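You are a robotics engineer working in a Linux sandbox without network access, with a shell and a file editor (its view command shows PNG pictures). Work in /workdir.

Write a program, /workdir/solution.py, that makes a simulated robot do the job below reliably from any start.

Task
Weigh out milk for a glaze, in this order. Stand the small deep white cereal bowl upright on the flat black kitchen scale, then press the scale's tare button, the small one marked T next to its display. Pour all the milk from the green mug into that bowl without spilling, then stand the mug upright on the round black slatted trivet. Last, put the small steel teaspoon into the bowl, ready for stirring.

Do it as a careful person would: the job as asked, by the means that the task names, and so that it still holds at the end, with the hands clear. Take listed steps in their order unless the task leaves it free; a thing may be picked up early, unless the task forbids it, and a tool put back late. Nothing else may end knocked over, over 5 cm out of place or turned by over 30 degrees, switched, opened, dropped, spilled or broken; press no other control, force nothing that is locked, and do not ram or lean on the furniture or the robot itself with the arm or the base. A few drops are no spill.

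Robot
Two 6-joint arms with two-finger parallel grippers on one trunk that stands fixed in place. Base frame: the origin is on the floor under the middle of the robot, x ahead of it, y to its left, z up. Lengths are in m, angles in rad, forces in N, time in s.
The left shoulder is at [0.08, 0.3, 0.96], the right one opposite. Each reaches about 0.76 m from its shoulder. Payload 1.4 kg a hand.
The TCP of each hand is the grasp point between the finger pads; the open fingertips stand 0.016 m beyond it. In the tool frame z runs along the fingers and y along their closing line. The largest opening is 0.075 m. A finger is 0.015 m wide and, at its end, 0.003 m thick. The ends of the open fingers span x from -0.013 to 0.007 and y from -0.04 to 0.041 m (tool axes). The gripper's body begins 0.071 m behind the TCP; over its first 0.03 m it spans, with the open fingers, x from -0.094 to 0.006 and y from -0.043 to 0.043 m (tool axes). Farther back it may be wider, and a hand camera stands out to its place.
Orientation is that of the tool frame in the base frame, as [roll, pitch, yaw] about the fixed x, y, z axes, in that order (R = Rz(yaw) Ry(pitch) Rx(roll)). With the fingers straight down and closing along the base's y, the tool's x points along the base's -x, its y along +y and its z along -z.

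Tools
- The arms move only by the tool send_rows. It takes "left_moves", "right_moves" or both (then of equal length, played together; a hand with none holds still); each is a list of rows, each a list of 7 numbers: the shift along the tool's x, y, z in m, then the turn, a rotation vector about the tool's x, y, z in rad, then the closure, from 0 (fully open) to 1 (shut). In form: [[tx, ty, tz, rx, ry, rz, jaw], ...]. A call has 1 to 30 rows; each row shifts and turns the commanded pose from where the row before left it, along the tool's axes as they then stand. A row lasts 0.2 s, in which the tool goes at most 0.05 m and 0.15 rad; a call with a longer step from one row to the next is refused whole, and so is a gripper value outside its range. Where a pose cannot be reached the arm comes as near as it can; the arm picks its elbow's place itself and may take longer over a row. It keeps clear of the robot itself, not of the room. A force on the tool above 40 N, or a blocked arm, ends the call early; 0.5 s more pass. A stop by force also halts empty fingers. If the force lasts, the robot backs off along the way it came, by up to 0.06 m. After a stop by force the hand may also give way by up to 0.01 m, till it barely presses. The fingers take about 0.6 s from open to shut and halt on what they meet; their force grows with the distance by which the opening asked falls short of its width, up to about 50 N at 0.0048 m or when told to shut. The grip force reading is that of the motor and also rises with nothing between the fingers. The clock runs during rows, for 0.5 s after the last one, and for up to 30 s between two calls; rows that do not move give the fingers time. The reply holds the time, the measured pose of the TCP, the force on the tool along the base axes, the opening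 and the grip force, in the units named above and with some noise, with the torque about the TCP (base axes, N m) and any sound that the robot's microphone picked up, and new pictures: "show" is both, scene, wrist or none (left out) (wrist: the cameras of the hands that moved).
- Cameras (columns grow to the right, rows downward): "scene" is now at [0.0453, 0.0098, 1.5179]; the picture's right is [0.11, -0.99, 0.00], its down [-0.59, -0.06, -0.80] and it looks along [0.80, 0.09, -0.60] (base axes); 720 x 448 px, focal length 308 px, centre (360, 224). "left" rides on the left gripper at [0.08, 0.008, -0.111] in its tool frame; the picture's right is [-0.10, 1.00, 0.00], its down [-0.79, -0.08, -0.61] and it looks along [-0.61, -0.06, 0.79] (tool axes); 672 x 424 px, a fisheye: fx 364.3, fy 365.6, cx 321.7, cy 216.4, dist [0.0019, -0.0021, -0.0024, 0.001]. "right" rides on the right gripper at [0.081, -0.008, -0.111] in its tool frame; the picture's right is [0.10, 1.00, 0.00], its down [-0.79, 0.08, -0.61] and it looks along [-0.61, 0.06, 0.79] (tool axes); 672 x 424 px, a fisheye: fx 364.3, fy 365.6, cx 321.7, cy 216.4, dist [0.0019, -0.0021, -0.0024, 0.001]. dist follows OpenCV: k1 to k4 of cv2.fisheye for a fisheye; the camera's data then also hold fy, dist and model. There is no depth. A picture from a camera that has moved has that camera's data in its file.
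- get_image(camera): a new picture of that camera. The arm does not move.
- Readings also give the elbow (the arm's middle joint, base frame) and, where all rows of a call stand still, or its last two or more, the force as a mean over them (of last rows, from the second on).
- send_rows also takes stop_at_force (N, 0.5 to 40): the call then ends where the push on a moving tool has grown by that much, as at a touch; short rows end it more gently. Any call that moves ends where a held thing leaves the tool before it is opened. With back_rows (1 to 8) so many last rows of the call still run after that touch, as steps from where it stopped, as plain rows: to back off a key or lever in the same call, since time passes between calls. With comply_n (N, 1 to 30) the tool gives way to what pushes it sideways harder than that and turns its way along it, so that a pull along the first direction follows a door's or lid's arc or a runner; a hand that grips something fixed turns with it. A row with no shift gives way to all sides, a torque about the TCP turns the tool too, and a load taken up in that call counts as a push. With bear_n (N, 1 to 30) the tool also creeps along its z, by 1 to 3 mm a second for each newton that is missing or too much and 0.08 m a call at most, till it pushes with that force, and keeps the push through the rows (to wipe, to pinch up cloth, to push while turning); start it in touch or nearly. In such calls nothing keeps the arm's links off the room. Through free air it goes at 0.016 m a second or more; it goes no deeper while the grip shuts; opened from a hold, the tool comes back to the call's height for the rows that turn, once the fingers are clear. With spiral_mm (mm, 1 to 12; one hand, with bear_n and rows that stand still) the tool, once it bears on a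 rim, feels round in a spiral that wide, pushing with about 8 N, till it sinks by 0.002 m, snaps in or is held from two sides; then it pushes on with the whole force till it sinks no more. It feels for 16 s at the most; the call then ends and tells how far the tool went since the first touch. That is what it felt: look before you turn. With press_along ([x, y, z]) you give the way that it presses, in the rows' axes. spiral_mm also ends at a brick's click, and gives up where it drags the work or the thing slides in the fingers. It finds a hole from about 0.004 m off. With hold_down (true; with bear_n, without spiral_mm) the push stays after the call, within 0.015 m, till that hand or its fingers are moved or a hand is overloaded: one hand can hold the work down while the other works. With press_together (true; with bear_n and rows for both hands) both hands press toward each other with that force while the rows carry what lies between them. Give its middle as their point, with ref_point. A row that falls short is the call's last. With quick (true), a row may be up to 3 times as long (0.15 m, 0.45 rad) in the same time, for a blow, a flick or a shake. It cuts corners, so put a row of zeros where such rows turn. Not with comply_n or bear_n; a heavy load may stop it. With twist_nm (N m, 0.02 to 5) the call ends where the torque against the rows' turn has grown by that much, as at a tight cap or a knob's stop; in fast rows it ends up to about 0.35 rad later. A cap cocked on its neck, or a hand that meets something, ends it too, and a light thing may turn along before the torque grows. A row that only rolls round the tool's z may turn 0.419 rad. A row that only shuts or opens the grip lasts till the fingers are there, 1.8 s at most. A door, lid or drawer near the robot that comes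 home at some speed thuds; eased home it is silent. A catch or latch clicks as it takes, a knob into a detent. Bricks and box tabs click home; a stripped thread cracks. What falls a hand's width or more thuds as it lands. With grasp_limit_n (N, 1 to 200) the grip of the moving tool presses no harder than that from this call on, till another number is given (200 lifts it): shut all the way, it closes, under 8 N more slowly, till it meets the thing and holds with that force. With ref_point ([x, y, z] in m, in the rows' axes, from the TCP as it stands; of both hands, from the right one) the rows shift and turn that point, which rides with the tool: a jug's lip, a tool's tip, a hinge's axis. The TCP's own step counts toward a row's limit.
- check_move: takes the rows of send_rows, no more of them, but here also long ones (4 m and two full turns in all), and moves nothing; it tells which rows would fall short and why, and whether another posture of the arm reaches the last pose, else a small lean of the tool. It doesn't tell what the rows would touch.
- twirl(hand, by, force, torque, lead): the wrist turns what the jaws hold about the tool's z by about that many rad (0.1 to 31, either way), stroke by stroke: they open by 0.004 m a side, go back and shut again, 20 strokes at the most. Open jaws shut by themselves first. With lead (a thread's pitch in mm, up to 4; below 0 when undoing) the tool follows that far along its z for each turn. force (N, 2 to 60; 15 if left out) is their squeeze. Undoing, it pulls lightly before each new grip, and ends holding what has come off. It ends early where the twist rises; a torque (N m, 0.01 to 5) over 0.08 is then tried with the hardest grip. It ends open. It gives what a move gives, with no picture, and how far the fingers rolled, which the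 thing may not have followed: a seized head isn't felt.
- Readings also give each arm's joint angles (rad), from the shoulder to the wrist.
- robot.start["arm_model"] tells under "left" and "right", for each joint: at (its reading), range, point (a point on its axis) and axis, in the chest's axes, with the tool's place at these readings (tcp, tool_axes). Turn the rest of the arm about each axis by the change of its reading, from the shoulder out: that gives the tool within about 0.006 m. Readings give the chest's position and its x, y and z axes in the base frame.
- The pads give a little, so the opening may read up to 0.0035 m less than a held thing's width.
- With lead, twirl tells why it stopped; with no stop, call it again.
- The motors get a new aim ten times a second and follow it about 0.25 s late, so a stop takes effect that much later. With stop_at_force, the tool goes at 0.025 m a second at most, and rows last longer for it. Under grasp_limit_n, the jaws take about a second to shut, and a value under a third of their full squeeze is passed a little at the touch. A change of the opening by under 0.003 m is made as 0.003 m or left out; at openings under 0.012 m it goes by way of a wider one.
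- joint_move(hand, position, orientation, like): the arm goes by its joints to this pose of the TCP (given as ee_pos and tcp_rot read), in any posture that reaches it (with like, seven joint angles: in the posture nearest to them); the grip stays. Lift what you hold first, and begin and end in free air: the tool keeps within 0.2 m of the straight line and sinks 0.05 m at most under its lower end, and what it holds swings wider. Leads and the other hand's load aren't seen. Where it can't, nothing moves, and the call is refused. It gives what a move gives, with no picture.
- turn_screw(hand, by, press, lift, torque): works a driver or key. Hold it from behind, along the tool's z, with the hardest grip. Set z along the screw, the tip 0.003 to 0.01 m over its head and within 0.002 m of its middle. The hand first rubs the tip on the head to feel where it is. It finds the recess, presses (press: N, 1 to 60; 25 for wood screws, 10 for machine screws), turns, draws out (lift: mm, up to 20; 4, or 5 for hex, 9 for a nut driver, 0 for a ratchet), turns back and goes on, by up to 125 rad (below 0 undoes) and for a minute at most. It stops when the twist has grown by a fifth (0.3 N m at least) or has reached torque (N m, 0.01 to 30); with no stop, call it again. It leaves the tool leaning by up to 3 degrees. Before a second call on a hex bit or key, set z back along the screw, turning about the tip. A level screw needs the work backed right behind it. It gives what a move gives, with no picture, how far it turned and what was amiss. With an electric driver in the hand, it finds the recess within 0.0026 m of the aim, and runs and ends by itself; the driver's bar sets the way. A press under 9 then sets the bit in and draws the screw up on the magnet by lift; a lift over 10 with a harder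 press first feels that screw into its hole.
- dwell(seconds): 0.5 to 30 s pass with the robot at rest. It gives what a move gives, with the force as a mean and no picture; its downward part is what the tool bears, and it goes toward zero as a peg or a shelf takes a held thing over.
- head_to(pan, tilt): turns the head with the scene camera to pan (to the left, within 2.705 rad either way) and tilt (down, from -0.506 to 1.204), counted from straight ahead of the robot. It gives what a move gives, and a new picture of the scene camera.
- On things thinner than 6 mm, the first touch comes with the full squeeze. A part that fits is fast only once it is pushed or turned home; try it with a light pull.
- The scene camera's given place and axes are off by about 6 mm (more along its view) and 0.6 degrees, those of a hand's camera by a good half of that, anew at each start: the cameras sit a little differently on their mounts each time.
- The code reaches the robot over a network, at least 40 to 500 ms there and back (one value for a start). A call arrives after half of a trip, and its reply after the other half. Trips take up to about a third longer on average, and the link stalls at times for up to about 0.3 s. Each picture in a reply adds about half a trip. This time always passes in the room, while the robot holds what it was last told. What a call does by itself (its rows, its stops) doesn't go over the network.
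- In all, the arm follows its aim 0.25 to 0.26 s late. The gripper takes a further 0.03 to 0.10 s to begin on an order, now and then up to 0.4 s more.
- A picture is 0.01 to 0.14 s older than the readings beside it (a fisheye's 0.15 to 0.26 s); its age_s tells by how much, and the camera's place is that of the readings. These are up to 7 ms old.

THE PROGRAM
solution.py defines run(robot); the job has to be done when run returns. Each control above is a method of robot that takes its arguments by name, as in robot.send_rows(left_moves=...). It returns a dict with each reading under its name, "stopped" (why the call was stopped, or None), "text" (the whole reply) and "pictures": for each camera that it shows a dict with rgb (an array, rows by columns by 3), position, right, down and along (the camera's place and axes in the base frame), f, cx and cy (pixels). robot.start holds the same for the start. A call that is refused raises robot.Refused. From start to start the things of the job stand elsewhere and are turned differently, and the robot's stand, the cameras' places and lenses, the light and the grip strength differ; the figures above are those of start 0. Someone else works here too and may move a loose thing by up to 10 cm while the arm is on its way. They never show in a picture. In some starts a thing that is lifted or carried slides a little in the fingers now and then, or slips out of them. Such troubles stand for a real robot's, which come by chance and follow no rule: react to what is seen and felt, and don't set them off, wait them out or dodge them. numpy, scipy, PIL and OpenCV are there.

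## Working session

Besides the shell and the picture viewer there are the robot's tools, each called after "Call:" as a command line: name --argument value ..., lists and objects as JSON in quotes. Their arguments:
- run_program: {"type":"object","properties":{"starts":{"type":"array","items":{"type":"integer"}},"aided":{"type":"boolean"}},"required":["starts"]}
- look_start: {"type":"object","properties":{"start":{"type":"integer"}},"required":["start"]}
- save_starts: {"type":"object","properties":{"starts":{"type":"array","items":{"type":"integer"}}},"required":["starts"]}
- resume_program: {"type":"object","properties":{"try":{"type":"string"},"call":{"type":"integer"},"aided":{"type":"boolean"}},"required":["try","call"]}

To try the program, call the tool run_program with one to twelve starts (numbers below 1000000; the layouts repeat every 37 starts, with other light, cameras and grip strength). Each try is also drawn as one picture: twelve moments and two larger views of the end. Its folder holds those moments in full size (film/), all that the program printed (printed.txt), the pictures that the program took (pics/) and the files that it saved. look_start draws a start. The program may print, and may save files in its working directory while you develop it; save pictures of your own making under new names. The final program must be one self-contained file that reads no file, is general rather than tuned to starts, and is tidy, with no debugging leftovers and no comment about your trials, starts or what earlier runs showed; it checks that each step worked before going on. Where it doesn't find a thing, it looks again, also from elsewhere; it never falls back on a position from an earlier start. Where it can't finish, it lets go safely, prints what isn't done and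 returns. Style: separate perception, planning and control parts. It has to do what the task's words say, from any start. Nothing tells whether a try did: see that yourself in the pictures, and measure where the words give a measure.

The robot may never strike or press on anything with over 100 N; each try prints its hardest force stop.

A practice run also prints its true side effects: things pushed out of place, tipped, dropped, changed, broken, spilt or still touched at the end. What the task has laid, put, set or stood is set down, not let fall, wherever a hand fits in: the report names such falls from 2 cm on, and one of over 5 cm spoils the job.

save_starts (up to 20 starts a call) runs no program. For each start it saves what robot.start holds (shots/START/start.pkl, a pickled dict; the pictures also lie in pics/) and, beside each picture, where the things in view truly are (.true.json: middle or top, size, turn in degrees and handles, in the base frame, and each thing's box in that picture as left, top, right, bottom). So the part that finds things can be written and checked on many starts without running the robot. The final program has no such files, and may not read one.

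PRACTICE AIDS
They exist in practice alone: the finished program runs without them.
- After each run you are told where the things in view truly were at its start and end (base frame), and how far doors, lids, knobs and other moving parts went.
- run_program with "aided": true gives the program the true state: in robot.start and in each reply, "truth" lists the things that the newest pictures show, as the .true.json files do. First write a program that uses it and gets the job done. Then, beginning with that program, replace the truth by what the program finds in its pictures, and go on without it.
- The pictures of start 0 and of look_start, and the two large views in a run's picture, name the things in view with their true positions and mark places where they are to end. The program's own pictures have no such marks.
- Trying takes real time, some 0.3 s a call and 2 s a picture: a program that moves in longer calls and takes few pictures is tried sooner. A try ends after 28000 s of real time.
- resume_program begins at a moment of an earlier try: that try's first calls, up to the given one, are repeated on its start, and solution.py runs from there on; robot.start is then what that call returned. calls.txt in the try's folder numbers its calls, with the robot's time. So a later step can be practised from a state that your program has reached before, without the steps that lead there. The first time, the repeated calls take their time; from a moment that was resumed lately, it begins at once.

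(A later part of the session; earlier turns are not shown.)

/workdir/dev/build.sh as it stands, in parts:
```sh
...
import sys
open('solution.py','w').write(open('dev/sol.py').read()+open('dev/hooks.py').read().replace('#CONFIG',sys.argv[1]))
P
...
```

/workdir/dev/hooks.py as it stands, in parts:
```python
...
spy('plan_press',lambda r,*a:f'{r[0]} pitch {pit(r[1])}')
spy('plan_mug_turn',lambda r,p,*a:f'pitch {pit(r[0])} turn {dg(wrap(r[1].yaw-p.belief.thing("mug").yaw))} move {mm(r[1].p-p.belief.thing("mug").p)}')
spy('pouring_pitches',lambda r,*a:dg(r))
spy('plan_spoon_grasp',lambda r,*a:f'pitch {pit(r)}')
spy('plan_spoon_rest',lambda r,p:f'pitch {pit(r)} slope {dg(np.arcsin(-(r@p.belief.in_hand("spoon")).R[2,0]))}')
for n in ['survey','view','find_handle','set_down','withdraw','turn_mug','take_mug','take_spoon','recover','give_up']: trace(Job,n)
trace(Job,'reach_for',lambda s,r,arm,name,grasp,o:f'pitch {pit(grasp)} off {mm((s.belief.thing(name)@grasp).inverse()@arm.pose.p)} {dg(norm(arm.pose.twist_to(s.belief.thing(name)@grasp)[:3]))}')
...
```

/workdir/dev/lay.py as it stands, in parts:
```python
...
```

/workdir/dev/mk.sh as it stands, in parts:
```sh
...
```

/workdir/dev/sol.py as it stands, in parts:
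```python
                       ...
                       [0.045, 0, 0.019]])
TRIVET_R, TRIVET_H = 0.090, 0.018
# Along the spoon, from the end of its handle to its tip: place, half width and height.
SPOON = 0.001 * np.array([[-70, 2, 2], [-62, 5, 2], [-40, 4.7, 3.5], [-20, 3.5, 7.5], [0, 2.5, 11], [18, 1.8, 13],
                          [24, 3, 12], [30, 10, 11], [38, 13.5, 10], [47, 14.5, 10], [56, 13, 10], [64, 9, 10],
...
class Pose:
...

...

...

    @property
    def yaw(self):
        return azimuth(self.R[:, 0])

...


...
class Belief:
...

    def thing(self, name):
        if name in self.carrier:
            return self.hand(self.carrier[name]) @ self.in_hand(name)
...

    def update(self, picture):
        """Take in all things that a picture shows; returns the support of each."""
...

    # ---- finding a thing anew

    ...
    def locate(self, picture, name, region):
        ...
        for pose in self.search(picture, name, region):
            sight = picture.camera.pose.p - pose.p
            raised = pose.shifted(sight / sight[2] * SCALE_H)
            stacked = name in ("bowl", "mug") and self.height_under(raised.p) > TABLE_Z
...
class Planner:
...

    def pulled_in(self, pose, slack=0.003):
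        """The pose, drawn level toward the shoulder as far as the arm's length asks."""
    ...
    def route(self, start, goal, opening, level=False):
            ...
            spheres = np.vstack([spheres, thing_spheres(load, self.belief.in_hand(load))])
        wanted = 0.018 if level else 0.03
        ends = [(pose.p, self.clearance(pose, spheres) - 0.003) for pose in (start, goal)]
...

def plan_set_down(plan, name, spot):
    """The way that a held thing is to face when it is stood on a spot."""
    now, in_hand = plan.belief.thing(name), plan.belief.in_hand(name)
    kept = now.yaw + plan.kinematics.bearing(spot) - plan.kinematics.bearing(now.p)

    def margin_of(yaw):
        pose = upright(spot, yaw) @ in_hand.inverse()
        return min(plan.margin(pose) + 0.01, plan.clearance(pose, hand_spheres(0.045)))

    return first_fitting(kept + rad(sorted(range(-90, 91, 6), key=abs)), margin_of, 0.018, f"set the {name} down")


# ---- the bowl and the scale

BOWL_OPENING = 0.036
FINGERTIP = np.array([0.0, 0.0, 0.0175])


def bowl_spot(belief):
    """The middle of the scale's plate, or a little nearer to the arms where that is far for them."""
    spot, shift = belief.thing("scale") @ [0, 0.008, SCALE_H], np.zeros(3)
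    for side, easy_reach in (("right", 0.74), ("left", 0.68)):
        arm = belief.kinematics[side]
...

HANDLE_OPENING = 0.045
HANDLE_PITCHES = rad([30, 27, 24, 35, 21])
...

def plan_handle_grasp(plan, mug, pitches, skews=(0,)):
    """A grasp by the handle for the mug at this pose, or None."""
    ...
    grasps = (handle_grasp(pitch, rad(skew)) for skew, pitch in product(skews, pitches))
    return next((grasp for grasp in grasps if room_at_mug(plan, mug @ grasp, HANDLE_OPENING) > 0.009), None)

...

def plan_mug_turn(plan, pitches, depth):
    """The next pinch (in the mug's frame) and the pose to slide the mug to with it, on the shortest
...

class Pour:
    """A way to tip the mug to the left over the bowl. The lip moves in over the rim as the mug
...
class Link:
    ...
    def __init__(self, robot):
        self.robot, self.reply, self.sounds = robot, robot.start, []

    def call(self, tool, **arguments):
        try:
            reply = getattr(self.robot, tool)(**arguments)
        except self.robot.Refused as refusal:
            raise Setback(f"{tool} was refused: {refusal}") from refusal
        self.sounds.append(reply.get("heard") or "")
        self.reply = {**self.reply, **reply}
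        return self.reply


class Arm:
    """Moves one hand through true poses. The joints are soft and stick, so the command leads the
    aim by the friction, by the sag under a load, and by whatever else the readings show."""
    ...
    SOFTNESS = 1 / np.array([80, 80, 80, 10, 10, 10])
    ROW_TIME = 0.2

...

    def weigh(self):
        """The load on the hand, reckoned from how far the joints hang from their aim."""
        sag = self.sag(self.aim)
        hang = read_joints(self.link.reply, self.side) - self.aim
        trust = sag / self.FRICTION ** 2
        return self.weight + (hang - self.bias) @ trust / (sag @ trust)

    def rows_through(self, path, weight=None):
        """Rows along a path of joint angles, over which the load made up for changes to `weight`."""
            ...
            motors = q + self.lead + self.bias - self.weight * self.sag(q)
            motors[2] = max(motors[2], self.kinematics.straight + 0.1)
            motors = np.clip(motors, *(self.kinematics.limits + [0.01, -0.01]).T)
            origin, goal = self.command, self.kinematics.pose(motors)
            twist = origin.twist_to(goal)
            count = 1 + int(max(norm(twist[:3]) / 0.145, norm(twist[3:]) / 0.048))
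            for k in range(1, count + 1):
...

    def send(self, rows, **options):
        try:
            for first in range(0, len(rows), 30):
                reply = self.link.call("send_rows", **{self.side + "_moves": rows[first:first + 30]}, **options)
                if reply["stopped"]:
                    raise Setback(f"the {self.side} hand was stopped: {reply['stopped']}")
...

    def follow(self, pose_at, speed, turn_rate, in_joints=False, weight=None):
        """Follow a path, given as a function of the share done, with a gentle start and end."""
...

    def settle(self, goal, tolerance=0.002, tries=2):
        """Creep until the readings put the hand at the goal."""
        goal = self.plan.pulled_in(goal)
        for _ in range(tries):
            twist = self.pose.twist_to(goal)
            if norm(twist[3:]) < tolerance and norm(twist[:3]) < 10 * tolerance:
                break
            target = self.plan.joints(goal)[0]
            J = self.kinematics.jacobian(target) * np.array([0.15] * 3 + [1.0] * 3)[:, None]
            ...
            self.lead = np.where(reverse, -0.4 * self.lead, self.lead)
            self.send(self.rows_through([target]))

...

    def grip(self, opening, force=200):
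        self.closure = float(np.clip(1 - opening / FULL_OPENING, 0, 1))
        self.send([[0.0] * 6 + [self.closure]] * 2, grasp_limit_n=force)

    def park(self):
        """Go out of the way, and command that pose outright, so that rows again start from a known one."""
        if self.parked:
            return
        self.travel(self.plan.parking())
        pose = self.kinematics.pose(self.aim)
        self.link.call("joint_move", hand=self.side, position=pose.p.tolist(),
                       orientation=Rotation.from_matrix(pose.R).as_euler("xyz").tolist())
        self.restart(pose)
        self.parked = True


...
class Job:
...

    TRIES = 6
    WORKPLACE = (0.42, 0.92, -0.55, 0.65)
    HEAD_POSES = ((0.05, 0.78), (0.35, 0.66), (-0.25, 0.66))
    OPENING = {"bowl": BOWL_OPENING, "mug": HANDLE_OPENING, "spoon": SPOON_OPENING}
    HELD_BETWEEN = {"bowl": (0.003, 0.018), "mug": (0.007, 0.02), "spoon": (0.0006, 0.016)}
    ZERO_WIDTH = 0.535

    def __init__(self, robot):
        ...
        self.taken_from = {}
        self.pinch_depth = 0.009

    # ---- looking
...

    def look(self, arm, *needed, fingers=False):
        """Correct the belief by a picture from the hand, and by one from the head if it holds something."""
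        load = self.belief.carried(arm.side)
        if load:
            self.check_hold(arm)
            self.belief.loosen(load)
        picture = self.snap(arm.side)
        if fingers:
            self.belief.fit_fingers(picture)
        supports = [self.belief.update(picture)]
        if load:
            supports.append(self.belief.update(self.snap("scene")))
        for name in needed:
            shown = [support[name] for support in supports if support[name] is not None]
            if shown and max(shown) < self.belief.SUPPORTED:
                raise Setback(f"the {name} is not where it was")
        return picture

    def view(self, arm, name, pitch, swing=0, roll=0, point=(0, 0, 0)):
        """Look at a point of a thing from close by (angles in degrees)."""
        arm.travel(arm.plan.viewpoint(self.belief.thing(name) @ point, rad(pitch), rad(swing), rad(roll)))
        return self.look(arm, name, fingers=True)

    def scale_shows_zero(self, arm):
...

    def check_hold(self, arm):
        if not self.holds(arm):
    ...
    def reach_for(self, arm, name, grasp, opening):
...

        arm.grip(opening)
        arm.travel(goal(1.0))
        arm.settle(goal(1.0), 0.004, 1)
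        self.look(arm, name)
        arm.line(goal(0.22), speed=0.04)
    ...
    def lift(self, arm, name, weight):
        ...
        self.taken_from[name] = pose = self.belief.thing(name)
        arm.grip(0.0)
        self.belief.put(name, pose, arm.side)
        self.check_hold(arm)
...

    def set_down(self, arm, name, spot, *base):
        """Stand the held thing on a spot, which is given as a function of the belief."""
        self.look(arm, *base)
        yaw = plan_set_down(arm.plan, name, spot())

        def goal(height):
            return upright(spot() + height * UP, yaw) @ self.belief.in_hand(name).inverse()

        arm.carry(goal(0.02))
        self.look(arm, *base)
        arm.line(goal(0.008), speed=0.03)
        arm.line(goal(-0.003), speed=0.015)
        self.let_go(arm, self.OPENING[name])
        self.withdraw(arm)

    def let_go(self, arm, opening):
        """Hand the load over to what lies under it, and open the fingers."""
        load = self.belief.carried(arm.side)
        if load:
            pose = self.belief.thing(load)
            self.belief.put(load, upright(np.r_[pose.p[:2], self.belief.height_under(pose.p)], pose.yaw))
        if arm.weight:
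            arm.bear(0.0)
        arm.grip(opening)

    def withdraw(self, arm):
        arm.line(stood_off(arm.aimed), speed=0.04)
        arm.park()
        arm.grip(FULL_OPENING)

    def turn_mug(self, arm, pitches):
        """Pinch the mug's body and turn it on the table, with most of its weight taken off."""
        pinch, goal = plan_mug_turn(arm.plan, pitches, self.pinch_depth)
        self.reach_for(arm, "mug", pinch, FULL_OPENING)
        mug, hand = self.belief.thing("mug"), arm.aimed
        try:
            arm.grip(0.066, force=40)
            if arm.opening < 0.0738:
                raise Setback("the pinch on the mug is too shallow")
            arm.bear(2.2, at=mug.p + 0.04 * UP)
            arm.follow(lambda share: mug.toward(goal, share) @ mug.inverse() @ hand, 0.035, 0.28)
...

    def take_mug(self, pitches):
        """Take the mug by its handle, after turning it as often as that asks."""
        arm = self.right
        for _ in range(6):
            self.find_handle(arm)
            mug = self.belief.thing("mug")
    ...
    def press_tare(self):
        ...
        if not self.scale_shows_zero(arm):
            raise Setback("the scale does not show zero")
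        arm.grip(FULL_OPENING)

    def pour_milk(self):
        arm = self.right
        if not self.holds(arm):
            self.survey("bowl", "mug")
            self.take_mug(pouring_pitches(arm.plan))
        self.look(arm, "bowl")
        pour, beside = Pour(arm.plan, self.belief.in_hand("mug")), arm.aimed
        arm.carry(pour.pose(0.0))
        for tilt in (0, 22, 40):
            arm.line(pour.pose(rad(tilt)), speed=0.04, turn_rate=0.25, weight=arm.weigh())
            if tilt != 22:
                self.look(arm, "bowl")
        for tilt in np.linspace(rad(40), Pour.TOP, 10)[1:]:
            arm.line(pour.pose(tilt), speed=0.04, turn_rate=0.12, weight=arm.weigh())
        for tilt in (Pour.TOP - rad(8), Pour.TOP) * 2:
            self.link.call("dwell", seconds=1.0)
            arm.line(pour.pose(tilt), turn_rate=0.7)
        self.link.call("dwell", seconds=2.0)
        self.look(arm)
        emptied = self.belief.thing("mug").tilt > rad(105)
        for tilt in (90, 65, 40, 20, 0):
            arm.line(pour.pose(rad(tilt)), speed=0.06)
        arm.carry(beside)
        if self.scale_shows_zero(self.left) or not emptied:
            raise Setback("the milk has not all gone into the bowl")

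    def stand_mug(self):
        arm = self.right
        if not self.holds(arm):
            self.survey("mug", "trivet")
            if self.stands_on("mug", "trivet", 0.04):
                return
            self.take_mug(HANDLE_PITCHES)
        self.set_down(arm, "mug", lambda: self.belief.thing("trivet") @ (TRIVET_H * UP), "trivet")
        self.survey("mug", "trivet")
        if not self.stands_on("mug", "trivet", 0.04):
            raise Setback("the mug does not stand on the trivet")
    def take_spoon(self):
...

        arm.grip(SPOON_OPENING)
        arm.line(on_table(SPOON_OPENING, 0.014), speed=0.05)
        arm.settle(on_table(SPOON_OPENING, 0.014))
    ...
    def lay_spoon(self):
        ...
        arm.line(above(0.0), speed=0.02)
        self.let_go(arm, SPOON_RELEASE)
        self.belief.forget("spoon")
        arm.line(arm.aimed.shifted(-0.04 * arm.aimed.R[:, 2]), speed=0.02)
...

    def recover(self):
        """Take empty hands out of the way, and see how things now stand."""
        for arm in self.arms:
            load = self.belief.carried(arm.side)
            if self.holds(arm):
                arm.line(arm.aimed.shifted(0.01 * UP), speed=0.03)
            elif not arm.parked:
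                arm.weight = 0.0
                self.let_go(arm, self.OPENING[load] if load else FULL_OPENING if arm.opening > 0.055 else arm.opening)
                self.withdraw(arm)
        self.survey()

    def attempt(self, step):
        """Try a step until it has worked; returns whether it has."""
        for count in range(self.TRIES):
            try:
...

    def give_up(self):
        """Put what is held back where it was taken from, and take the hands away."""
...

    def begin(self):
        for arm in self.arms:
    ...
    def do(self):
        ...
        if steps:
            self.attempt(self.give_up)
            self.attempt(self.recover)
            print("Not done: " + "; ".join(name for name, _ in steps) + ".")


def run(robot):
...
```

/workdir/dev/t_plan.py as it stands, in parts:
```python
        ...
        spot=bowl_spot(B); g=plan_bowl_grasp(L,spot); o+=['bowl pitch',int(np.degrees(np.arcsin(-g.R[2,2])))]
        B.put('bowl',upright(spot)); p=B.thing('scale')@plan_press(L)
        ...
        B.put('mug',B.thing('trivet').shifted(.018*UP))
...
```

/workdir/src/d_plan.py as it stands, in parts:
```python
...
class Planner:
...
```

View /tmp/m.jpg

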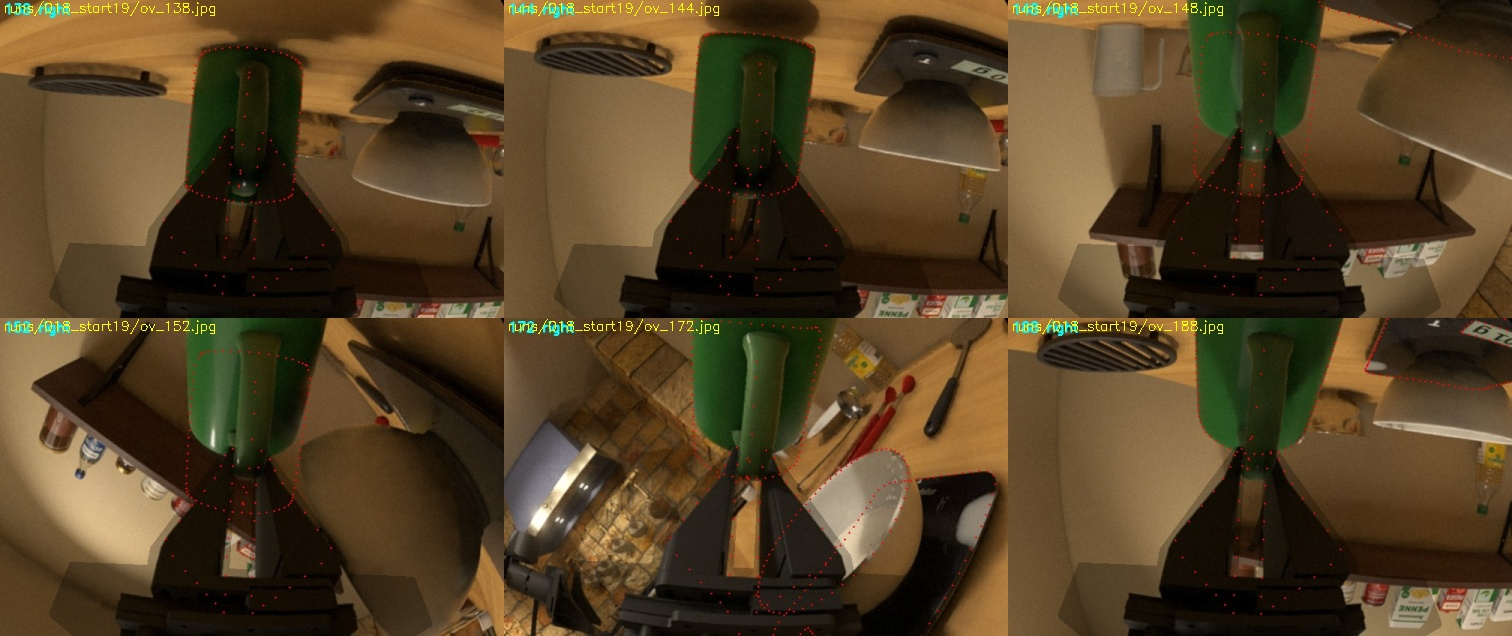

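```bash
cd /workdir; cp -r src dev/src_018; python - <<'P'
import re
def sub(f,a,b):
    s=open(f).read(); assert s.count(a)==1,(f,a,s.count(a)); open(f,'w').write(s.replace(a,b))
def between(f,a,b,new):
    s=open(f).read(); i=s.index(a); j=s.index(b,i); open(f,'w').write(s[:i]+new+s[j:])

# ---------------- perception
f='src/b_see.py'
between(f,'    def update(self, picture):','    # ---- finding a thing anew','''    def likeliest_slide(self, picture, name):
        """The twist in the plane of the finger pads by which a held thing's outlines show best."""
        hand, camera = self.hand(self.carrier[name]), picture.camera
        shifts = np.arange(-0.021, 0.022, 0.007)
        slides = [np.array([0, pivot, 0, x, 0, z]) for pivot, x, z in product(rad(range(-48, 49, 8)), shifts, shifts)]

        def score(slide):
            pose = hand @ Pose(np.zeros(3)).twisted(self.mean[self.block[name]] + slide) @ self.anchor[name]
            return sum(picture.contrast(outline.kind, *outline.seen(camera, pose @ outline.points), gap).mean()
                       for outline, gap in product(outlines(name, pose.inverse() @ camera.pose.p), (8, 18)))

        return max(slides, key=score)

    def track(self, picture, name):
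        """Fit a held thing where it was held, and if it shows badly there, also where it may have slid to."""
        mean, cov, outcomes = self.mean.copy(), self.cov.copy(), []
        for slid in (False, True):
            self.mean, self.cov = mean.copy(), cov.copy()
            if slid:
                self.mean[self.block[name]] += self.likeliest_slide(picture, name)
            support = self.fit(picture, [name], (30, 18, 10, 6, 3, 3))[name]
            if not slid or (support or 0) > max(outcomes[0][0], self.SUPPORTED) + 0.1:
                outcomes.append((support, self.mean, self.cov))
            if support is None or support > 0.85:
                break
        support, self.mean, self.cov = outcomes[-1]
        picture.camera = self.camera(picture)[0]
        return support

    def update(self, picture):
        """Take in all things that a picture shows; returns the support of each."""
        held = [name for name in OUTLINED if name in self.carrier]
        resting = [name for name in OUTLINED if name in self.resting()]
        if picture.source == "scene":
            return self.fit(picture, held + resting)
        supports = {name: self.track(picture, name) for name in held if self.carrier[name] == picture.source}
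        by_hand = self.camera(picture)[2], self.block[picture.source + " drift"]
        return {**supports, **self.fit(picture, resting, (14, 10, 6, 3, 3), align=by_hand)}

''')
sub(f,'''            sight = picture.camera.pose.p - pose.p
''','''            if name != "scale" and self.knows(name):
                pose = upright(pose.p, self.thing(name).yaw)
            sight = picture.camera.pose.p - pose.p
''')
sub(f,'''    def thing(self, name):
''','''    def slide(self, name):
        """How far the middle of a held thing has moved in the fingers since they shut on it."""
        middle = 0.04 * UP
        return norm(self.in_hand(name) @ middle - self.anchor[name] @ middle)

    def thing(self, name):
''')

# ---------------- planning
f='src/d_plan.py'
sub(f,'def pulled_in(self, pose, slack=0.003):','def pulled_in(self, pose, slack=0.005):')
sub(f,'wanted = 0.018 if level else 0.03','wanted = 0.022 if level else 0.03')
between(f,'def plan_set_down(','# ---- the bowl and the scale','''def plan_set_down(plan, name, spot):
    """The hand's pose at which the held thing stands on a spot. If the thing has slid so far that
    the hand then has no room, it is left leaning on its foot's edge, from where it rights itself."""
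    now, in_hand = plan.belief.thing(name), plan.belief.in_hand(name)
    kept = now.yaw + plan.kinematics.bearing(spot) - plan.kinematics.bearing(now.p)

    def hand_for(yaw, lean):
        pose = upright(spot, yaw) @ in_hand.inverse()
        across = heading(azimuth(pose.R[:, 2]) + np.pi / 2)
        return pose.turned(lean * across, spot).shifted(FOOT_R[name] * np.sin(lean) * UP)

    def margin_of(pose):
        return min(plan.margin(pose) + 0.01, plan.clearance(pose, hand_spheres(0.045))) - 0.004

    for lean in rad([0, 5, 10, 15, 20, 25, 30]):
        poses = [hand_for(kept + aside, lean) for aside in rad(sorted(range(-90, 91, 6), key=abs))]
        if any(margin_of(pose) > 0 for pose in poses):
            break
    return first_fitting(poses, margin_of, 0.014, f"set the {name} down")


''')
between(f,'HANDLE_OPENING = 0.045','def plan_handle_grasp','''MUG_OPENING = 0.045
HANDLE_PITCHES = rad([30, 27, 24, 35, 21])
# Pinches of the wall, from the firmest to the one that reaches farthest: pitch, and how far the tips pass the axis.
PINCHES = [(rad(28), 0.005), (rad(22), 0.005), (rad(17), 0.005), (rad(15), 0.0), (rad(13), -0.005),
           (rad(13), -0.009), (rad(13), -0.013)]


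def handle_grasp(pitch, skew=0.0):
    """The pose, in the mug's frame, that takes it by the handle."""
    return tool_at(np.array([0.064, 0, 0.09 - 0.046 * pitch]), np.pi + skew, pitch)


def wall_pinch(bearing, side, pitch, ahead):
    """The pose, in the mug's frame, that pinches its wall just under the rim, on its left (1) or right (-1)."""
    corner = (MUG_H - 0.004 - 0.015 * pitch) * UP + turn(UP * bearing) @ [ahead, side * (MUG_R - 0.004), 0]
    return tool_at(corner, bearing, pitch, point=(0.003, 0, 0.017))


def room_at_mug(plan, pose):
    """The room that the hand has to take a pose at the mug, and to come in to it."""
    room = plan.margin(pose) + 0.003
    for stage in (pose, stood_off(pose)) if room > 0 else ():
        room = min(room, plan.clearance(stage, hand_spheres(MUG_OPENING), ["mug", "handle"]))
    return room


''')
sub(f,'room_at_mug(plan, mug @ grasp, HANDLE_OPENING) > 0.009','room_at_mug(plan, mug @ grasp) > 0.009')
between(f,'def plan_mug_turn(','class Pour:','''def plan_mug_turn(plan, pitches):
    """The next pinch (in the mug's frame) and the pose to slide the mug to with it, on the shortest
    way to a mug whose handle can be taken. Angles are counted in steps from the handle."""
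    mug, step, steps = plan.belief.thing("mug"), rad(10), np.arange(36)
    handle = np.column_stack([MUG_HANDLE[1:-1], np.full(len(MUG_HANDLE) - 2, 0.007)])

    def clears_handle(k, side):
        return np.abs(wrap(k * step + side * np.pi / 2)) > rad(55)

    def room(place, k, side, pinch):
        return room_at_mug(plan, upright(place, mug.yaw) @ wall_pinch(k * step, side, *pinch))

    def facing(place):
        return steps[np.cos(mug.yaw + steps * step - plan.kinematics.bearing(place)) > 0.2]

    def handle_is_free(pose):
        return plan.clearance(pose, handle, ["mug", "handle", "table"]) > 0.004

    def effort_left(place):
        """For each turn of the mug, the number of pinches that it would still need at this place."""
        poses = [upright(place, mug.yaw + k * step) for k in steps]
        fits = np.array([plan_handle_grasp(plan, pose, pitches) is not None for pose in poses])
        effort = np.where(fits, 0.15 * sum(~np.roll(fits, shift) for shift in (-2, -1, 1, 2)), np.inf)
        ways = {side: [k for k in facing(place) if room(place, k, side, PINCHES[1]) > 0.013] for side in (1, -1)}
        for _, side in product(range(4 if all(map(handle_is_free, poses)) else 0), ways):
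            for a, b in product(ways[side], repeat=2):
                effort = np.minimum(effort, np.where(clears_handle(a - steps, side), 1, np.inf) + np.roll(effort, a - b))
        return effort

    def slides_freely(pinch, goal, least):
        poses = (mug.toward(goal, share) for share in np.linspace(1, 0, 9)[:-1])
        return all(room_at_mug(plan, pose @ pinch) > least and handle_is_free(pose) for pose in poses)

    picks = [(wall_pinch(a * step, side, *pinch), rank, min(room(mug.p, a, side, pinch), 0.012))
             for a, side, (rank, pinch) in product(facing(mug.p), (1, -1), enumerate(PINCHES)) if clears_handle(a, side)]
    least = min(0.008, max(spare for _, _, spare in picks) - 0.001)
    options = []
    for place in mug_places(plan):
        effort, way = effort_left(place), norm(place - mug.p)
        for (pinch, rank, spare), k in product(picks, range(-14, 15)):
            if spare > max(least, -0.005) and np.isfinite(effort[k]) and (k or way):
                cost = effort[k] + 1.5 * way + 0.01 * abs(k) + 0.15 * rank - 50 * spare
                options.append((cost, pinch, spare, upright(place, mug.yaw + k * step)))
    for _, pinch, spare, goal in sorted(options, key=lambda option: option[0]):
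        if slides_freely(pinch, goal, spare - 0.002):
            return pinch, goal
    raise Setback("there is no way to turn the mug's handle toward the hand")


''')
sub('src/a_base.py','TRIVET_R, TRIVET_H = 0.090, 0.018\n','TRIVET_R, TRIVET_H = 0.090, 0.018\nFOOT_R = {"bowl": 0.030, "mug": 0.036, "spoon": 0.0}\n')
P
cat > dev/t_slide.py <<'P'
from lay import *
import time
L=load('018_start19'); st=pickle.load(open('/workdir/runs/018_start19/ck_183_stand_mug.pkl','rb'))
link=Link(Fake(L[0][2])); B=Belief(link)
for i,(n,k,r) in enumerate(L):
    link.reply={**link.reply,**r}
    if i in (144,148,152,172,184,188):
        B.mean,B.cov,B.carrier,B.last_joints=st['mean'].copy(),st['cov'].copy(),dict(st['carrier']),dict(st['last']); B.anchor={k:Pose(*v) for k,v in st['anchor'].items()}
        B.mean[B.block['mug']]=0; B.loosen('mug'); pic=B.take('right'); t0=time.time(); s=B.update(pic); t={t['name']:t for t in r['truth']}['mug']; P=B.thing('mug')
        print(i,s,mm(P@[.019,0,.0475]-t['centre']),dg(P.tilt),t['tilt'],'slide',mm(B.slide('mug')),dg(B.mean[B.block['mug']][:3]),mm(B.mean[B.block['mug']][3:]),round(time.time()-t0,2))
        if i==188:
            p=plan_set_down(Planner('right',B),'mug',B.thing('trivet')@(TRIVET_H*UP)); print('trivet lean',dg((p@B.in_hand('mug')).tilt),'pitch',dg(np.arcsin(-p.R[2,2])))
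            p=plan_set_down(Planner('right',B),'mug',np.array(st['taken']['mug'][0])); print('back lean',dg((p@B.in_hand('mug')).tilt),'pitch',dg(np.arcsin(-p.R[2,2])))
P
bash dev/mk.sh; cd dev; sed -i 's/"mug": HANDLE_OPENING/"mug": MUG_OPENING/' sol.py; OMP_NUM_THREADS=1 python t_slide.py
```

```text
144 {'mug': np.float64(1.0), 'scale': None, 'trivet': None, 'bowl': None} [-4.1 -9.   2.1] 10.1 14 slide 14.6 [-1.  10.1  0.3] [ 2.3 -1.2 -4.3] 0.03
148 {'mug': np.float64(0.9347826086956522), 'scale': None, 'trivet': None, 'bowl': None} [  0.5 -10.2  -0.3] 30.0 32 slide 57.4 [ 2.7 42.6 -3.8] [ 8.  -2.3  6.2] 0.24
152 {'mug': np.float64(0.609375), 'scale': None, 'trivet': None, 'bowl': None} [ 6.  -0.8 11.6] 39.7 41 slide 48.1 [ 6.2 51.3  1.6] [-9.5  1.9 19.5] 0.23
172 {'mug': np.float64(0.7333333333333333), 'scale': np.float64(0.7391304347826086), 'trivet': None, 'bowl': np.float64(0.967741935483871)} [-1.9  3.   0.9] 109.6 109 slide 54.5 [-0.5 50.  -1.7] [-1.8 -2.8 13.1] 0.27
184 {'mug': np.float64(0.8), 'scale': np.float64(0.8387096774193549), 'trivet': None, 'bowl': None} [ -1.3 -10.7   3.4] 48.7 47 slide 61.3 [-0.8 53.  -1.1] [ 1.4 -2.3  6.3] 0.25
188 {'mug': np.float64(0.9019607843137255), 'scale': np.float64(0.9024390243902439), 'trivet': None, 'bowl': None} [ -1.4 -10.5   2.7] 49.2 48 slide 62.2 [-0.2 52.3 -0.9] [ 3.  -1.8  5.7] 0.27
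trivet lean 20.0 pitch -2.3
back lean 25.0 pitch 2.7
```

```bash
cd /workdir; cat > /tmp/ed.py <<'P'
def sub(f,a,b):
    f='/workdir/'+f; s=open(f).read(); assert s.count(a)==1,(f,a,s.count(a)); open(f,'w').write(s.replace(a,b))
def between(f,a,b,new):
    f='/workdir/'+f; s=open(f).read(); assert s.count(a)==1,(a,s.count(a)); i=s.index(a); j=s.index(b,i) if b else len(s); open(f,'w').write(s[:i]+new+s[j:])
P
cp /tmp/ed.py dev/ed.py; cd dev; python - <<'P'
from ed import *
f='src/e_ctl.py'
sub(f,'''        self.robot, self.reply, self.sounds = robot, robot.start, []
''','''        self.robot, self.reply, self.sounds = robot, robot.start, []
        self.halted = False
''')
sub(f,'''        except self.robot.Refused as refusal:
            raise Setback(f"{tool} was refused: {refusal}") from refusal
        self.sounds.append(reply.get("heard") or "")
        self.reply = {**self.reply, **reply}
        return self.reply
''','''        except self.robot.Refused as refusal:
            self.halted = True
            raise Setback(f"{tool} was refused: {refusal}") from refusal
        self.sounds.append(reply.get("heard") or "")
        self.reply = {**self.reply, **reply}
        if reply.get("stopped"):
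            self.halted = True
            raise Setback(f"{tool} was stopped: {reply['stopped']}")
''')
between(f,'    ROW_TIME = 0.2','    @property\n    def opening','''    BENDING = np.array([0, -0.5, 1, -0.5, 0, 0])
    LEAST_BEND = 0.24
    ROW_TIME = 0.2

    def __init__(self, side, link, belief):
        self.side, self.link, self.belief = side, link, belief
        self.plan = Planner(side, belief)
        self.kinematics = self.plan.kinematics
        self.closure, self.opened = 0.0, FULL_OPENING
        self.weight, self.weight_at = 0.0, np.zeros(3)
        self.catch_up()

    def catch_up(self):
        """Start from the readings, as after a stop: the command is then where the joints would be without load."""
        self.aim = self.kinematics.solve(read_pose(self.link.reply, self.side))[0]
        self.weight = max(self.weight, 0.0)
        self.command = self.kinematics.pose(self.aim - self.weight * self.sag(self.aim))
        self.lead, self.bias = np.zeros(6), np.zeros(6)
        self.parked = False

    def anchor(self):
        """Give the present command outright, so that rows again start from a known one."""
        self.link.call("joint_move", hand=self.side, position=self.command.p.tolist(),
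                       orientation=Rotation.from_matrix(self.command.R).as_euler("xyz").tolist())

''')
between(f,'    def weigh(self):','    def rows_through','''    def weigh(self):
        """The load on the hand, reckoned from how far the joints hang from their aim. How the elbow
        is bent is left out, since that hardly moves the hand when the arm is stretched."""
        patterns = np.column_stack([self.sag(self.aim), self.BENDING]) / self.FRICTION[:, None]
        hang = (read_joints(self.link.reply, self.side) - self.aim - self.bias) / self.FRICTION
        return float(np.clip(self.weight + np.linalg.lstsq(patterns, hang, rcond=None)[0][0], 2.2, 5.5))

''')
sub(f,'def rows_through(self, path, weight=None):','def rows_through(self, path, weight=None, rows_each=1):')
sub(f,'''            motors[2] = max(motors[2], self.kinematics.straight + 0.1)
''','''            motors += max(self.kinematics.straight + self.LEAST_BEND - motors[2], 0) * self.BENDING
''')
sub(f,'count = 1 + int(max(','count = rows_each + int(max(')
between(f,'    def send(self, rows','    def follow(','''    def send(self, rows, **options):
        for first in range(0, len(rows), 30):
            self.link.call("send_rows", **{self.side + "_moves": rows[first:first + 30]}, **options)

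''')
sub(f,'''    def settle(self, goal, tolerance=0.002, tries=2):
        """Creep until the readings put the hand at the goal."""
        goal = self.plan.pulled_in(goal)
        for _ in range(tries):
            twist = self.pose.twist_to(goal)
            if norm(twist[3:]) < tolerance and norm(twist[:3]) < 10 * tolerance:
                break
''','''    def settle(self, goal, tolerance=0.002):
        """Creep until the readings put the hand at the goal; each try may miss it by a little more."""
        goal = self.plan.pulled_in(goal)
        for allowed in tolerance * np.array([1.0, 1.3, 2.0, 2.5]):
            twist = self.pose.twist_to(goal)
            if norm(twist[3:]) < allowed and norm(twist[:3]) < 12 * allowed:
                break
''')
sub(f,'self.send(self.rows_through([target]))','self.send(self.rows_through([target], rows_each=3))')
between(f,'    def grip(self','',  '''    def grip(self, opening, force=200):
        self.closure = float(np.clip(1 - opening / FULL_OPENING, 0, 1))
        self.send([[0.0] * 6 + [self.closure]] * 2, grasp_limit_n=force)

    def open(self, opening):
        """Set the opening that the fingers come with, and go back to when they let go."""
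        self.opened = opening
        self.grip(opening)

    def park(self):
        if not self.parked:
            self.travel(self.plan.parking())
            self.anchor()
            self.parked = True
''')

f='src/f_job.py'
sub(f,'    TRIES = 6\n','    TRIES = 8\n')
sub(f,'''    OPENING = {"bowl": BOWL_OPENING, "mug": HANDLE_OPENING, "spoon": SPOON_OPENING}
''','')
sub(f,'''    ZERO_WIDTH = 0.535
''','''    LONGEST_SLIDE = 0.024
    ZERO_WIDTH = 0.535
''')
sub(f,'        self.pinch_depth = 0.009\n','')
between(f,'    def look(self, arm','    def view(','''    def look(self, arm, *needed, fingers=False):
        """Correct the belief by a picture from the hand, and by one from the head if it holds something.
        A thing that is needed and has been moved is searched for; if it has gone far, plans are void."""
        belief, load = self.belief, self.belief.carried(arm.side)
        if load:
            self.check_hold(arm)
            belief.loosen(load)
        pictures = [self.snap(arm.side)]
        if fingers:
            belief.fit_fingers(pictures[0])
        supports = [belief.update(pictures[0])]
        if load and needed:
            pictures.append(self.snap("scene"))
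            supports.append(belief.update(pictures[1]))
        for name in needed:
            shown, place = [support[name] for support in supports if support[name] is not None], belief.thing(name).p
            if shown and max(shown) < belief.SUPPORTED:
                found = any(belief.locate(picture, name, region_round(place, 0.12)) for picture in pictures)
                if not found or norm(belief.thing(name).p - place) > 0.025:
                    raise Setback(f"the {name} is not where it was")
        return pictures[0]

''')
sub(f,'''    def check_hold(self, arm):''','''    def holds_well(self, arm):
        return self.holds(arm) and self.belief.slide(self.belief.carried(arm.side)) < self.LONGEST_SLIDE

    def check_hold(self, arm):''')
sub(f,'''        arm.grip(opening)
        arm.travel(goal(1.0))
        arm.settle(goal(1.0), 0.004, 1)
''','''        arm.open(opening)
        arm.travel(goal(1.0))
        arm.settle(goal(1.0), 0.005)
''')
between(f,'    def set_down(self','    def take_mug(','''    def set_down(self, arm, name, spot, *base):
        """Stand the held thing on a spot, which is given as a function of the belief."""
        self.look(arm, *base)
        arm.carry(plan_set_down(arm.plan, name, spot()).shifted(0.02 * UP))
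        self.look(arm, *base)
        goal = plan_set_down(arm.plan, name, spot())
        arm.line(goal.shifted(0.008 * UP), speed=0.03)
        arm.line(goal.shifted(-0.003 * UP), speed=0.015)
        self.let_go(arm)
        self.withdraw(arm)

    def put_back(self, arm):
        load = self.belief.carried(arm.side)
        self.set_down(arm, load, lambda: self.taken_from[load].p)

    def let_go(self, arm):
        """Hand the load over to what lies under it, and open the fingers."""
        load = self.belief.carried(arm.side)
        if load:
            pose = self.belief.thing(load)
            self.belief.put(load, upright(np.r_[pose.p[:2], self.belief.height_under(pose.p)], pose.yaw))
        if arm.weight:
            arm.bear(0.0)
        arm.grip(arm.opened)

    def withdraw(self, arm):
        arm.line(stood_off(arm.aimed), speed=0.03)
        arm.park()
        arm.open(FULL_OPENING)

    def turn_mug(self, arm, pitches):
        """Pinch the mug's wall and turn it on the table, with most of its weight taken off."""
        pinch, goal = plan_mug_turn(arm.plan, pitches)
        self.reach_for(arm, "mug", pinch, MUG_OPENING)
        mug, hand = self.belief.thing("mug"), arm.aimed
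        for opening in (0.03, 0.02, 0.0):
            arm.grip(opening, force=35)
        if arm.opening > 0.002:
            arm.bear(2.3, at=mug.p + 0.04 * UP)
            arm.follow(lambda share: mug.toward(goal, share) @ mug.inverse() @ hand, 0.035, 0.28)
        self.belief.put("mug", goal if arm.opening > 0.002 else mug)
        self.let_go(arm)
        arm.line(stood_off(arm.aimed), speed=0.03)

''')
sub(f,'        for _ in range(6):\n            self.find_handle','        for _ in range(7):\n            self.find_handle')
sub(f,'grasp, HANDLE_OPENING)','grasp, MUG_OPENING)')
sub(f,'''        arm.grip(0.0)
        arm.travel(stood_off(above(0.01), 0.7))''','''        arm.open(0.0)
        arm.travel(stood_off(above(0.01), 0.7))''')
sub(f,'''            raise Setback("the scale does not show zero")
        arm.grip(FULL_OPENING)''','''            raise Setback("the scale does not show zero")
        arm.open(FULL_OPENING)''')
between(f,'    def pour_milk(self):','    def stand_mug(','''    def pour_milk(self):
        arm = self.right
        if self.holds(arm) and not self.holds_well(arm):
            self.put_back(arm)
        if not self.holds(arm):
            self.survey("bowl", "mug")
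            self.take_mug(pouring_pitches(arm.plan))

        def check_grasp(*needed):
            self.look(arm, *needed)
            if not self.holds_well(arm):
                raise Setback("the mug has slid too far in the fingers")

        check_grasp("bowl")
        pour = Pour(arm.plan, self.belief.in_hand("mug"))
        arm.carry(pour.pose(0.0))
        check_grasp("bowl")
        for tilt in rad([20, 40]):
            arm.line(pour.pose(tilt), speed=0.04, turn_rate=0.25, weight=arm.weigh())
            check_grasp("bowl")
        for tilt in np.linspace(rad(40), Pour.TOP, 10)[1:]:
            arm.line(pour.pose(tilt), speed=0.04, turn_rate=0.12, weight=arm.weigh())
            self.look(arm)
        for tilt in (Pour.TOP - rad(8), Pour.TOP) * 2:
            self.link.call("dwell", seconds=1.0)
            arm.line(pour.pose(tilt), turn_rate=0.7)
        self.link.call("dwell", seconds=2.0)
        self.look(arm)
        emptied = self.belief.thing("mug").tilt > rad(105)
        for tilt in rad([90, 65, 40, 20, 0]):
            arm.line(pour.pose(tilt), speed=0.06)
        arm.carry(plan_set_down(arm.plan, "mug", self.taken_from["mug"].p).shifted(0.025 * UP))
        if self.scale_shows_zero(self.left) or not emptied:
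            raise Setback("the milk has not all gone into the bowl")

''')
sub(f,'        arm.grip(SPOON_OPENING)\n','        arm.open(SPOON_OPENING)\n')
sub(f,'''        self.let_go(arm, SPOON_RELEASE)
''','''        arm.open(SPOON_RELEASE)
''')
between(f,'    def recover(self):','    def attempt(','''    def recover(self):
        """Raise full hands a little, take empty ones out of the way, and see how things now stand."""
        halted, self.link.halted = self.link.halted, False
        for arm in self.arms if halted else ():
            arm.catch_up()
        for arm in self.arms:
            if self.holds(arm) and halted:
                arm.line(arm.aimed.shifted(0.025 * UP), speed=0.03)
                arm.anchor()
            elif not self.holds(arm) and not arm.parked:
                self.let_go(arm)
                self.withdraw(arm)
        self.survey()

''')
between(f,'    def give_up(self):','    def begin(','''    def put_all_back(self):
        for arm in filter(self.holds, self.arms):
            self.put_back(arm)

    def put_all_down(self):
        """Lower whatever is still held onto what lies under it, and take the hands away."""
        for arm in filter(self.holds, self.arms):
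            load = self.belief.carried(arm.side)
            gap = self.belief.gaps(thing_spheres(load, self.belief.thing(load))[:, :3]).min()
            arm.line(arm.aimed.shifted(-max(gap, 0.0) * UP), speed=0.02)
            self.let_go(arm)
        self.recover()

''')
sub(f,'''            self.attempt(self.give_up)
            self.attempt(self.recover)
''','''            self.attempt(self.recover)
            self.attempt(self.put_all_back)
            self.attempt(self.put_all_down)
''')
f='dev/hooks.py'
sub(f,"'recover','give_up']","'recover','put_all_back','put_all_down']")
sub(f,"""f'pitch {pit(r[0])} turn""","""f'pitch {pit(r[0])} at {mm(r[0].p)} turn""")
sub(f,"spy('pouring_pitches'","spy('plan_set_down',lambda r,p,n,s:f'pitch {pit(r)} lean {dg((r@p.belief.in_hand(n)).tilt)} slide {mm(p.belief.slide(n))}')\nspy('pouring_pitches'")
f='dev/t_plan.py'
sub(f,"p=B.thing('scale')@plan_press(L)","p=plan_press([L,R]); o+=[p[0]]")
sub(f,"pin,goal=plan_mug_turn(R,ps,0.009); o+=['T(%d,%d,%d)'%(round(np.degrees(np.arcsin(-pin.R[2,2]))),","pin,goal=plan_mug_turn(R,ps); o+=['T(%d/%d,%d,%d)'%(round(np.degrees(np.arcsin(-pin.R[2,2]))),round(1000*(pin@[.003,0,.017])@heading(azimuth(pin.R[:,2]))),")
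P
bash mk.sh; python -m pyflakes sol.py; (OMP_NUM_THREADS=1 python t_plan.py $(seq 0 18) > /tmp/a.txt 2>&1 &  OMP_NUM_THREADS=1 python t_plan.py $(seq 19 36) > /tmp/b.txt 2>&1; wait); cat /tmp/a.txt /tmp/b.txt
```

```text
0 bowl pitch 43 left r 0.757 5 14.5 T(28/5,-100,74) HANDLE 0 30 4s
1 bowl pitch 37 left r 0.74 5 14.5 T(28/5,-110,24) HANDLE 0 30 3s
2 bowl pitch 37 left r 0.719 5 14.5 T(15/0,-30,103) T(28/5,-80,24) HANDLE 0 30 6s
3 bowl pitch 55 left r 0.654 5 13.4 HANDLE -24 27 2s
4 bowl pitch 37 left r 0.717 5 14.5 T(22/5,-50,50) HANDLE 0 30 3s
5 bowl pitch 49 left r 0.74 5 14.5 HANDLE 0 24 2s
6 bowl pitch 49 left r 0.757 5 14.5 T(28/5,-50,49) HANDLE 0 30 4s
7 bowl pitch 55 left r 0.74 5 14.5 HANDLE 0 30 3s
8 bowl pitch 43 left r 0.74 5 14.5 T(28/5,-20,111) T(28/5,-100,35) HANDLE 0 30 4s
9 bowl pitch 49 left r 0.74 5 14.5 HANDLE 0 30 2s
10 bowl pitch 55 left r 0.71 5 14.5 HANDLE 0 30 2s
11 bowl pitch 55 left r 0.763 5 10.3 T(17/5,80,111) HANDLE 0 30 3s
12 bowl pitch 37 left r 0.697 5 14.5 T(28/5,120,100) HANDLE 0 30 3s
13 bowl pitch 43 left r 0.722 5 14.5 T(28/5,-120,0) HANDLE 0 30 3s
14 bowl pitch 55 left r 0.74 5 14.5 T(28/5,-50,55) T(28/5,-90,0) HANDLE 0 30 5s
15 bowl pitch 49 left r 0.74 5 14.5 T(28/5,-90,158) HANDLE 0 35 4s
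16 bowl pitch 43 left r 0.74 5 14.5 T(17/5,-100,167) HANDLE 0 30 5s
17 bowl pitch 55 left r 0.769 5 13.4 T(22/5,-100,0) HANDLE 0 30 3s
18 bowl pitch 43 left r 0.746 5 14.0 T(22/5,60,49) T(28/5,70,35) HANDLE 0 30 6s
19 bowl pitch 49 left r 0.74 5 14.5 T(13/-13,50,158) HANDLE 0 21 4s
20 bowl pitch 55 left r 0.744 5 14.0 HANDLE 0 30 3s
21 bowl pitch 49 left r 0.753 5 14.5 T(28/5,-30,75) T(28/5,-100,55) HANDLE 0 30 4s
22 bowl pitch 55 left r 0.681 5 13.4 T(22/5,-120,55) HANDLE 0 30 3s
23 bowl pitch 49 left r 0.74 5 14.5 T(28/5,-100,111) HANDLE 0 30 3s
24 bowl pitch 37 left r 0.705 5 14.5 HANDLE 0 30 2s
25 bowl pitch 49 left r 0.74 5 14.5 T(28/5,70,0) HANDLE 0 30 3s
26 bowl pitch 55 left r 0.719 5 14.5 T(17/5,-60,74) HANDLE 0 30 3s
27 bowl pitch 55 left r 0.74 5 14.5 HANDLE 0 30 2s
28 bowl pitch 37 left r 0.74 5 14.5 HANDLE 0 30 2s
29 bowl pitch 49 left r 0.754 5 14.5 HANDLE 0 30 3s
30 bowl pitch 43 left r 0.771 5 11.5 HANDLE -24 27 2s
31 bowl pitch 63 left r 0.705 5 14.5 HANDLE -32 27 2s
32 bowl pitch 43 left r 0.76 5 12.6 HANDLE 0 30 3s
33 bowl pitch 43 left r 0.74 5 14.5 T(22/5,-100,24) HANDLE 0 27 3s
34 bowl pitch 43 left r 0.74 5 14.5 T(15/0,-30,90) T(22/5,-60,0) T(22/5,-60,0) HANDLE 0 30 4s
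35 bowl pitch 49 left r 0.75 5 14.0 HANDLE 0 30 2s
36 bowl pitch 26 right r 0.719 5 14.5 T(15/0,40,167) T(28/5,100,24) HANDLE 0 30 3s
python3.13: No module named pyflakes
```

```bash
cd /workdir; python - <<'P'
import pickle,glob,collections
c=collections.Counter()
for f in glob.glob('runs/018*/log.pkl'):
    for n,k,r in pickle.load(open(f,'rb')): c[n,str(r.get('stopped','NOKEY'))[:70]]+=1
for k,v in c.items(): print(k,v)
P
dev/build.sh "RESUME='/workdir/runs/018_start19/ck_183_stand_mug.pkl'; UNTIL='stand_mug'; Job.TRIES=2
_sm=Job.stand_mug
def sm(self):
    self.right.opened=MUG_OPENING; _sm(self)
Job.stand_mug=sm"
```

```text
('start', 'None') 4
('send_rows', 'None') 473
('joint_move', 'None') 28
('head_to', 'None') 38
('get_image', 'None') 170
('dwell', 'None') 10
('send_rows', 'stopped in row 1 (right hand): the held thing left the tool; the comma') 1
('send_rows', 'stopped in row 2 (right hand): the held thing left the tool; the comma') 1
('send_rows', 'stopped in row 4 (right hand): the arm was blocked; the commanded pose') 1
('send_rows', 'stopped in row 8 (right hand): the arm was blocked; the commanded pose') 2
```

Call:
resume_program --try "018_start19" --call 183 --aided true

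```text
start 19: the program ran to its end; ended at 339 s after 14 calls; force stops 0; side effects: none; picture: runs/027_start19/film.png
truly, at the start (base frame, m): cereal bowl middle [0.66, 0.358, 0.914], turned -77.0 degrees; kitchen scale middle [0.68, 0.126, 0.889], turned -90.0 degrees; kitchen scale tare button middle [0.594, 0.071, 0.899], slid to -0.0 (shut 0.0, open 0.002); mug middle [0.798, -0.072, 0.927], turned 92.0 degrees; trivet middle [0.662, -0.257, 0.889], turned 165.0 degrees; teaspoon middle [0.521, 0.236, 0.887], turned -97.0 degrees
truly, at the end (base frame, m): cereal bowl middle [0.682, 0.117, 0.932], turned -96.0 degrees; kitchen scale middle [0.68, 0.126, 0.889], turned -90.0 degrees; kitchen scale tare button middle [0.594, 0.071, 0.899], slid to -0.0 (shut 0.0, open 0.002); mug middle [0.657, -0.242, 0.945], turned 122.0 degrees; trivet middle [0.665, -0.262, 0.889], turned 164.0 degrees; teaspoon middle [0.521, 0.236, 0.887], turned -97.0 degrees
truly, parts that move: kitchen scale tare button slides from 0 (shut) to 2 (open) mm: -0 at the start, -0 to 1.6 on the way, -0 at the end; cutlery drawer slides from 0 (shut) to 400 (open) mm: 0 at the start, 0 to 0 on the way, 0 at the end
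[183     0] ===== stand_mug
[183     0] set_down right mug f trivet
[184     0]  right {'mug': 0.93, 'scale': 0.84} hand [0.1, -2.0, -1.4] 0.3 | scale [-0.5, -9.5] -0.8 bowl [-0.6, -9.7] mug* [-6.1, -8.8, -0.6] tilt 44.1 trivet [-7.1, -8.0] spoon [-13.5, -4.2] -1.0
[185     0]  scene {'scale': 0.87, 'trivet': 0.9, 'bowl': 0.84} | scale [-0.5, -9.5] -0.8 bowl [-0.6, -9.6] mug* [-6.1, -8.8, -0.6] tilt 44.1 trivet [-7.1, -8.0] spoon [-13.5, -4.2] -1.0
[185     0]  plan_set_down pitch -3.4 lean 15.0 slide 66.4 (0.1s)
[187   322]  right {'mug': 0.93} hand [0.0, -0.0, 0.0] 0.0 | scale [-0.5, -9.5] -0.8 bowl [-0.6, -9.6] mug* [-6.9, -9.4, -3.4] tilt 15.1 trivet [-10.1, -3.0] spoon [-13.5, -4.2] -1.0
[188   322]  scene {'scale': 0.87, 'bowl': 0.89} | scale [-0.5, -9.5] -0.8 bowl [-0.6, -9.6] mug* [-6.9, -9.3, -3.4] tilt 15.1 trivet [-10.1, -2.9] spoon [-13.5, -4.2] -1.0
[188   322]  plan_set_down pitch -3.5 lean 15.0 slide 67.1 (0.1s)
[192   329]  withdraw right
[196   337] survey mug trivet
[197   338]  scene {'scale': 0.87, 'trivet': 0.56, 'bowl': 0.88, 'mug': 0.72} | scale [-0.5, -9.5] -0.8 bowl [-0.6, -9.6] mug [-4.0, -7.2] 17.9 trivet [-10.2, -2.9] spoon [-13.5, -4.2] -1.0
[197   338] cpu 1
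```

```bash
cd /workdir/dev; python - <<'P'
from ed import *
f='src/d_plan.py'
sub(f,'wanted = 0.022 if level else 0.03','wanted, climb = (0.022, 0.2) if level else (0.03, 0.1)')
sub(f,'gap + 0.1 * norm(pose.p - p)','gap + climb * norm(pose.p - p)')
P
cd ..; dev/build.sh "Job.TRIES=4"
```

```text
(no output)
```

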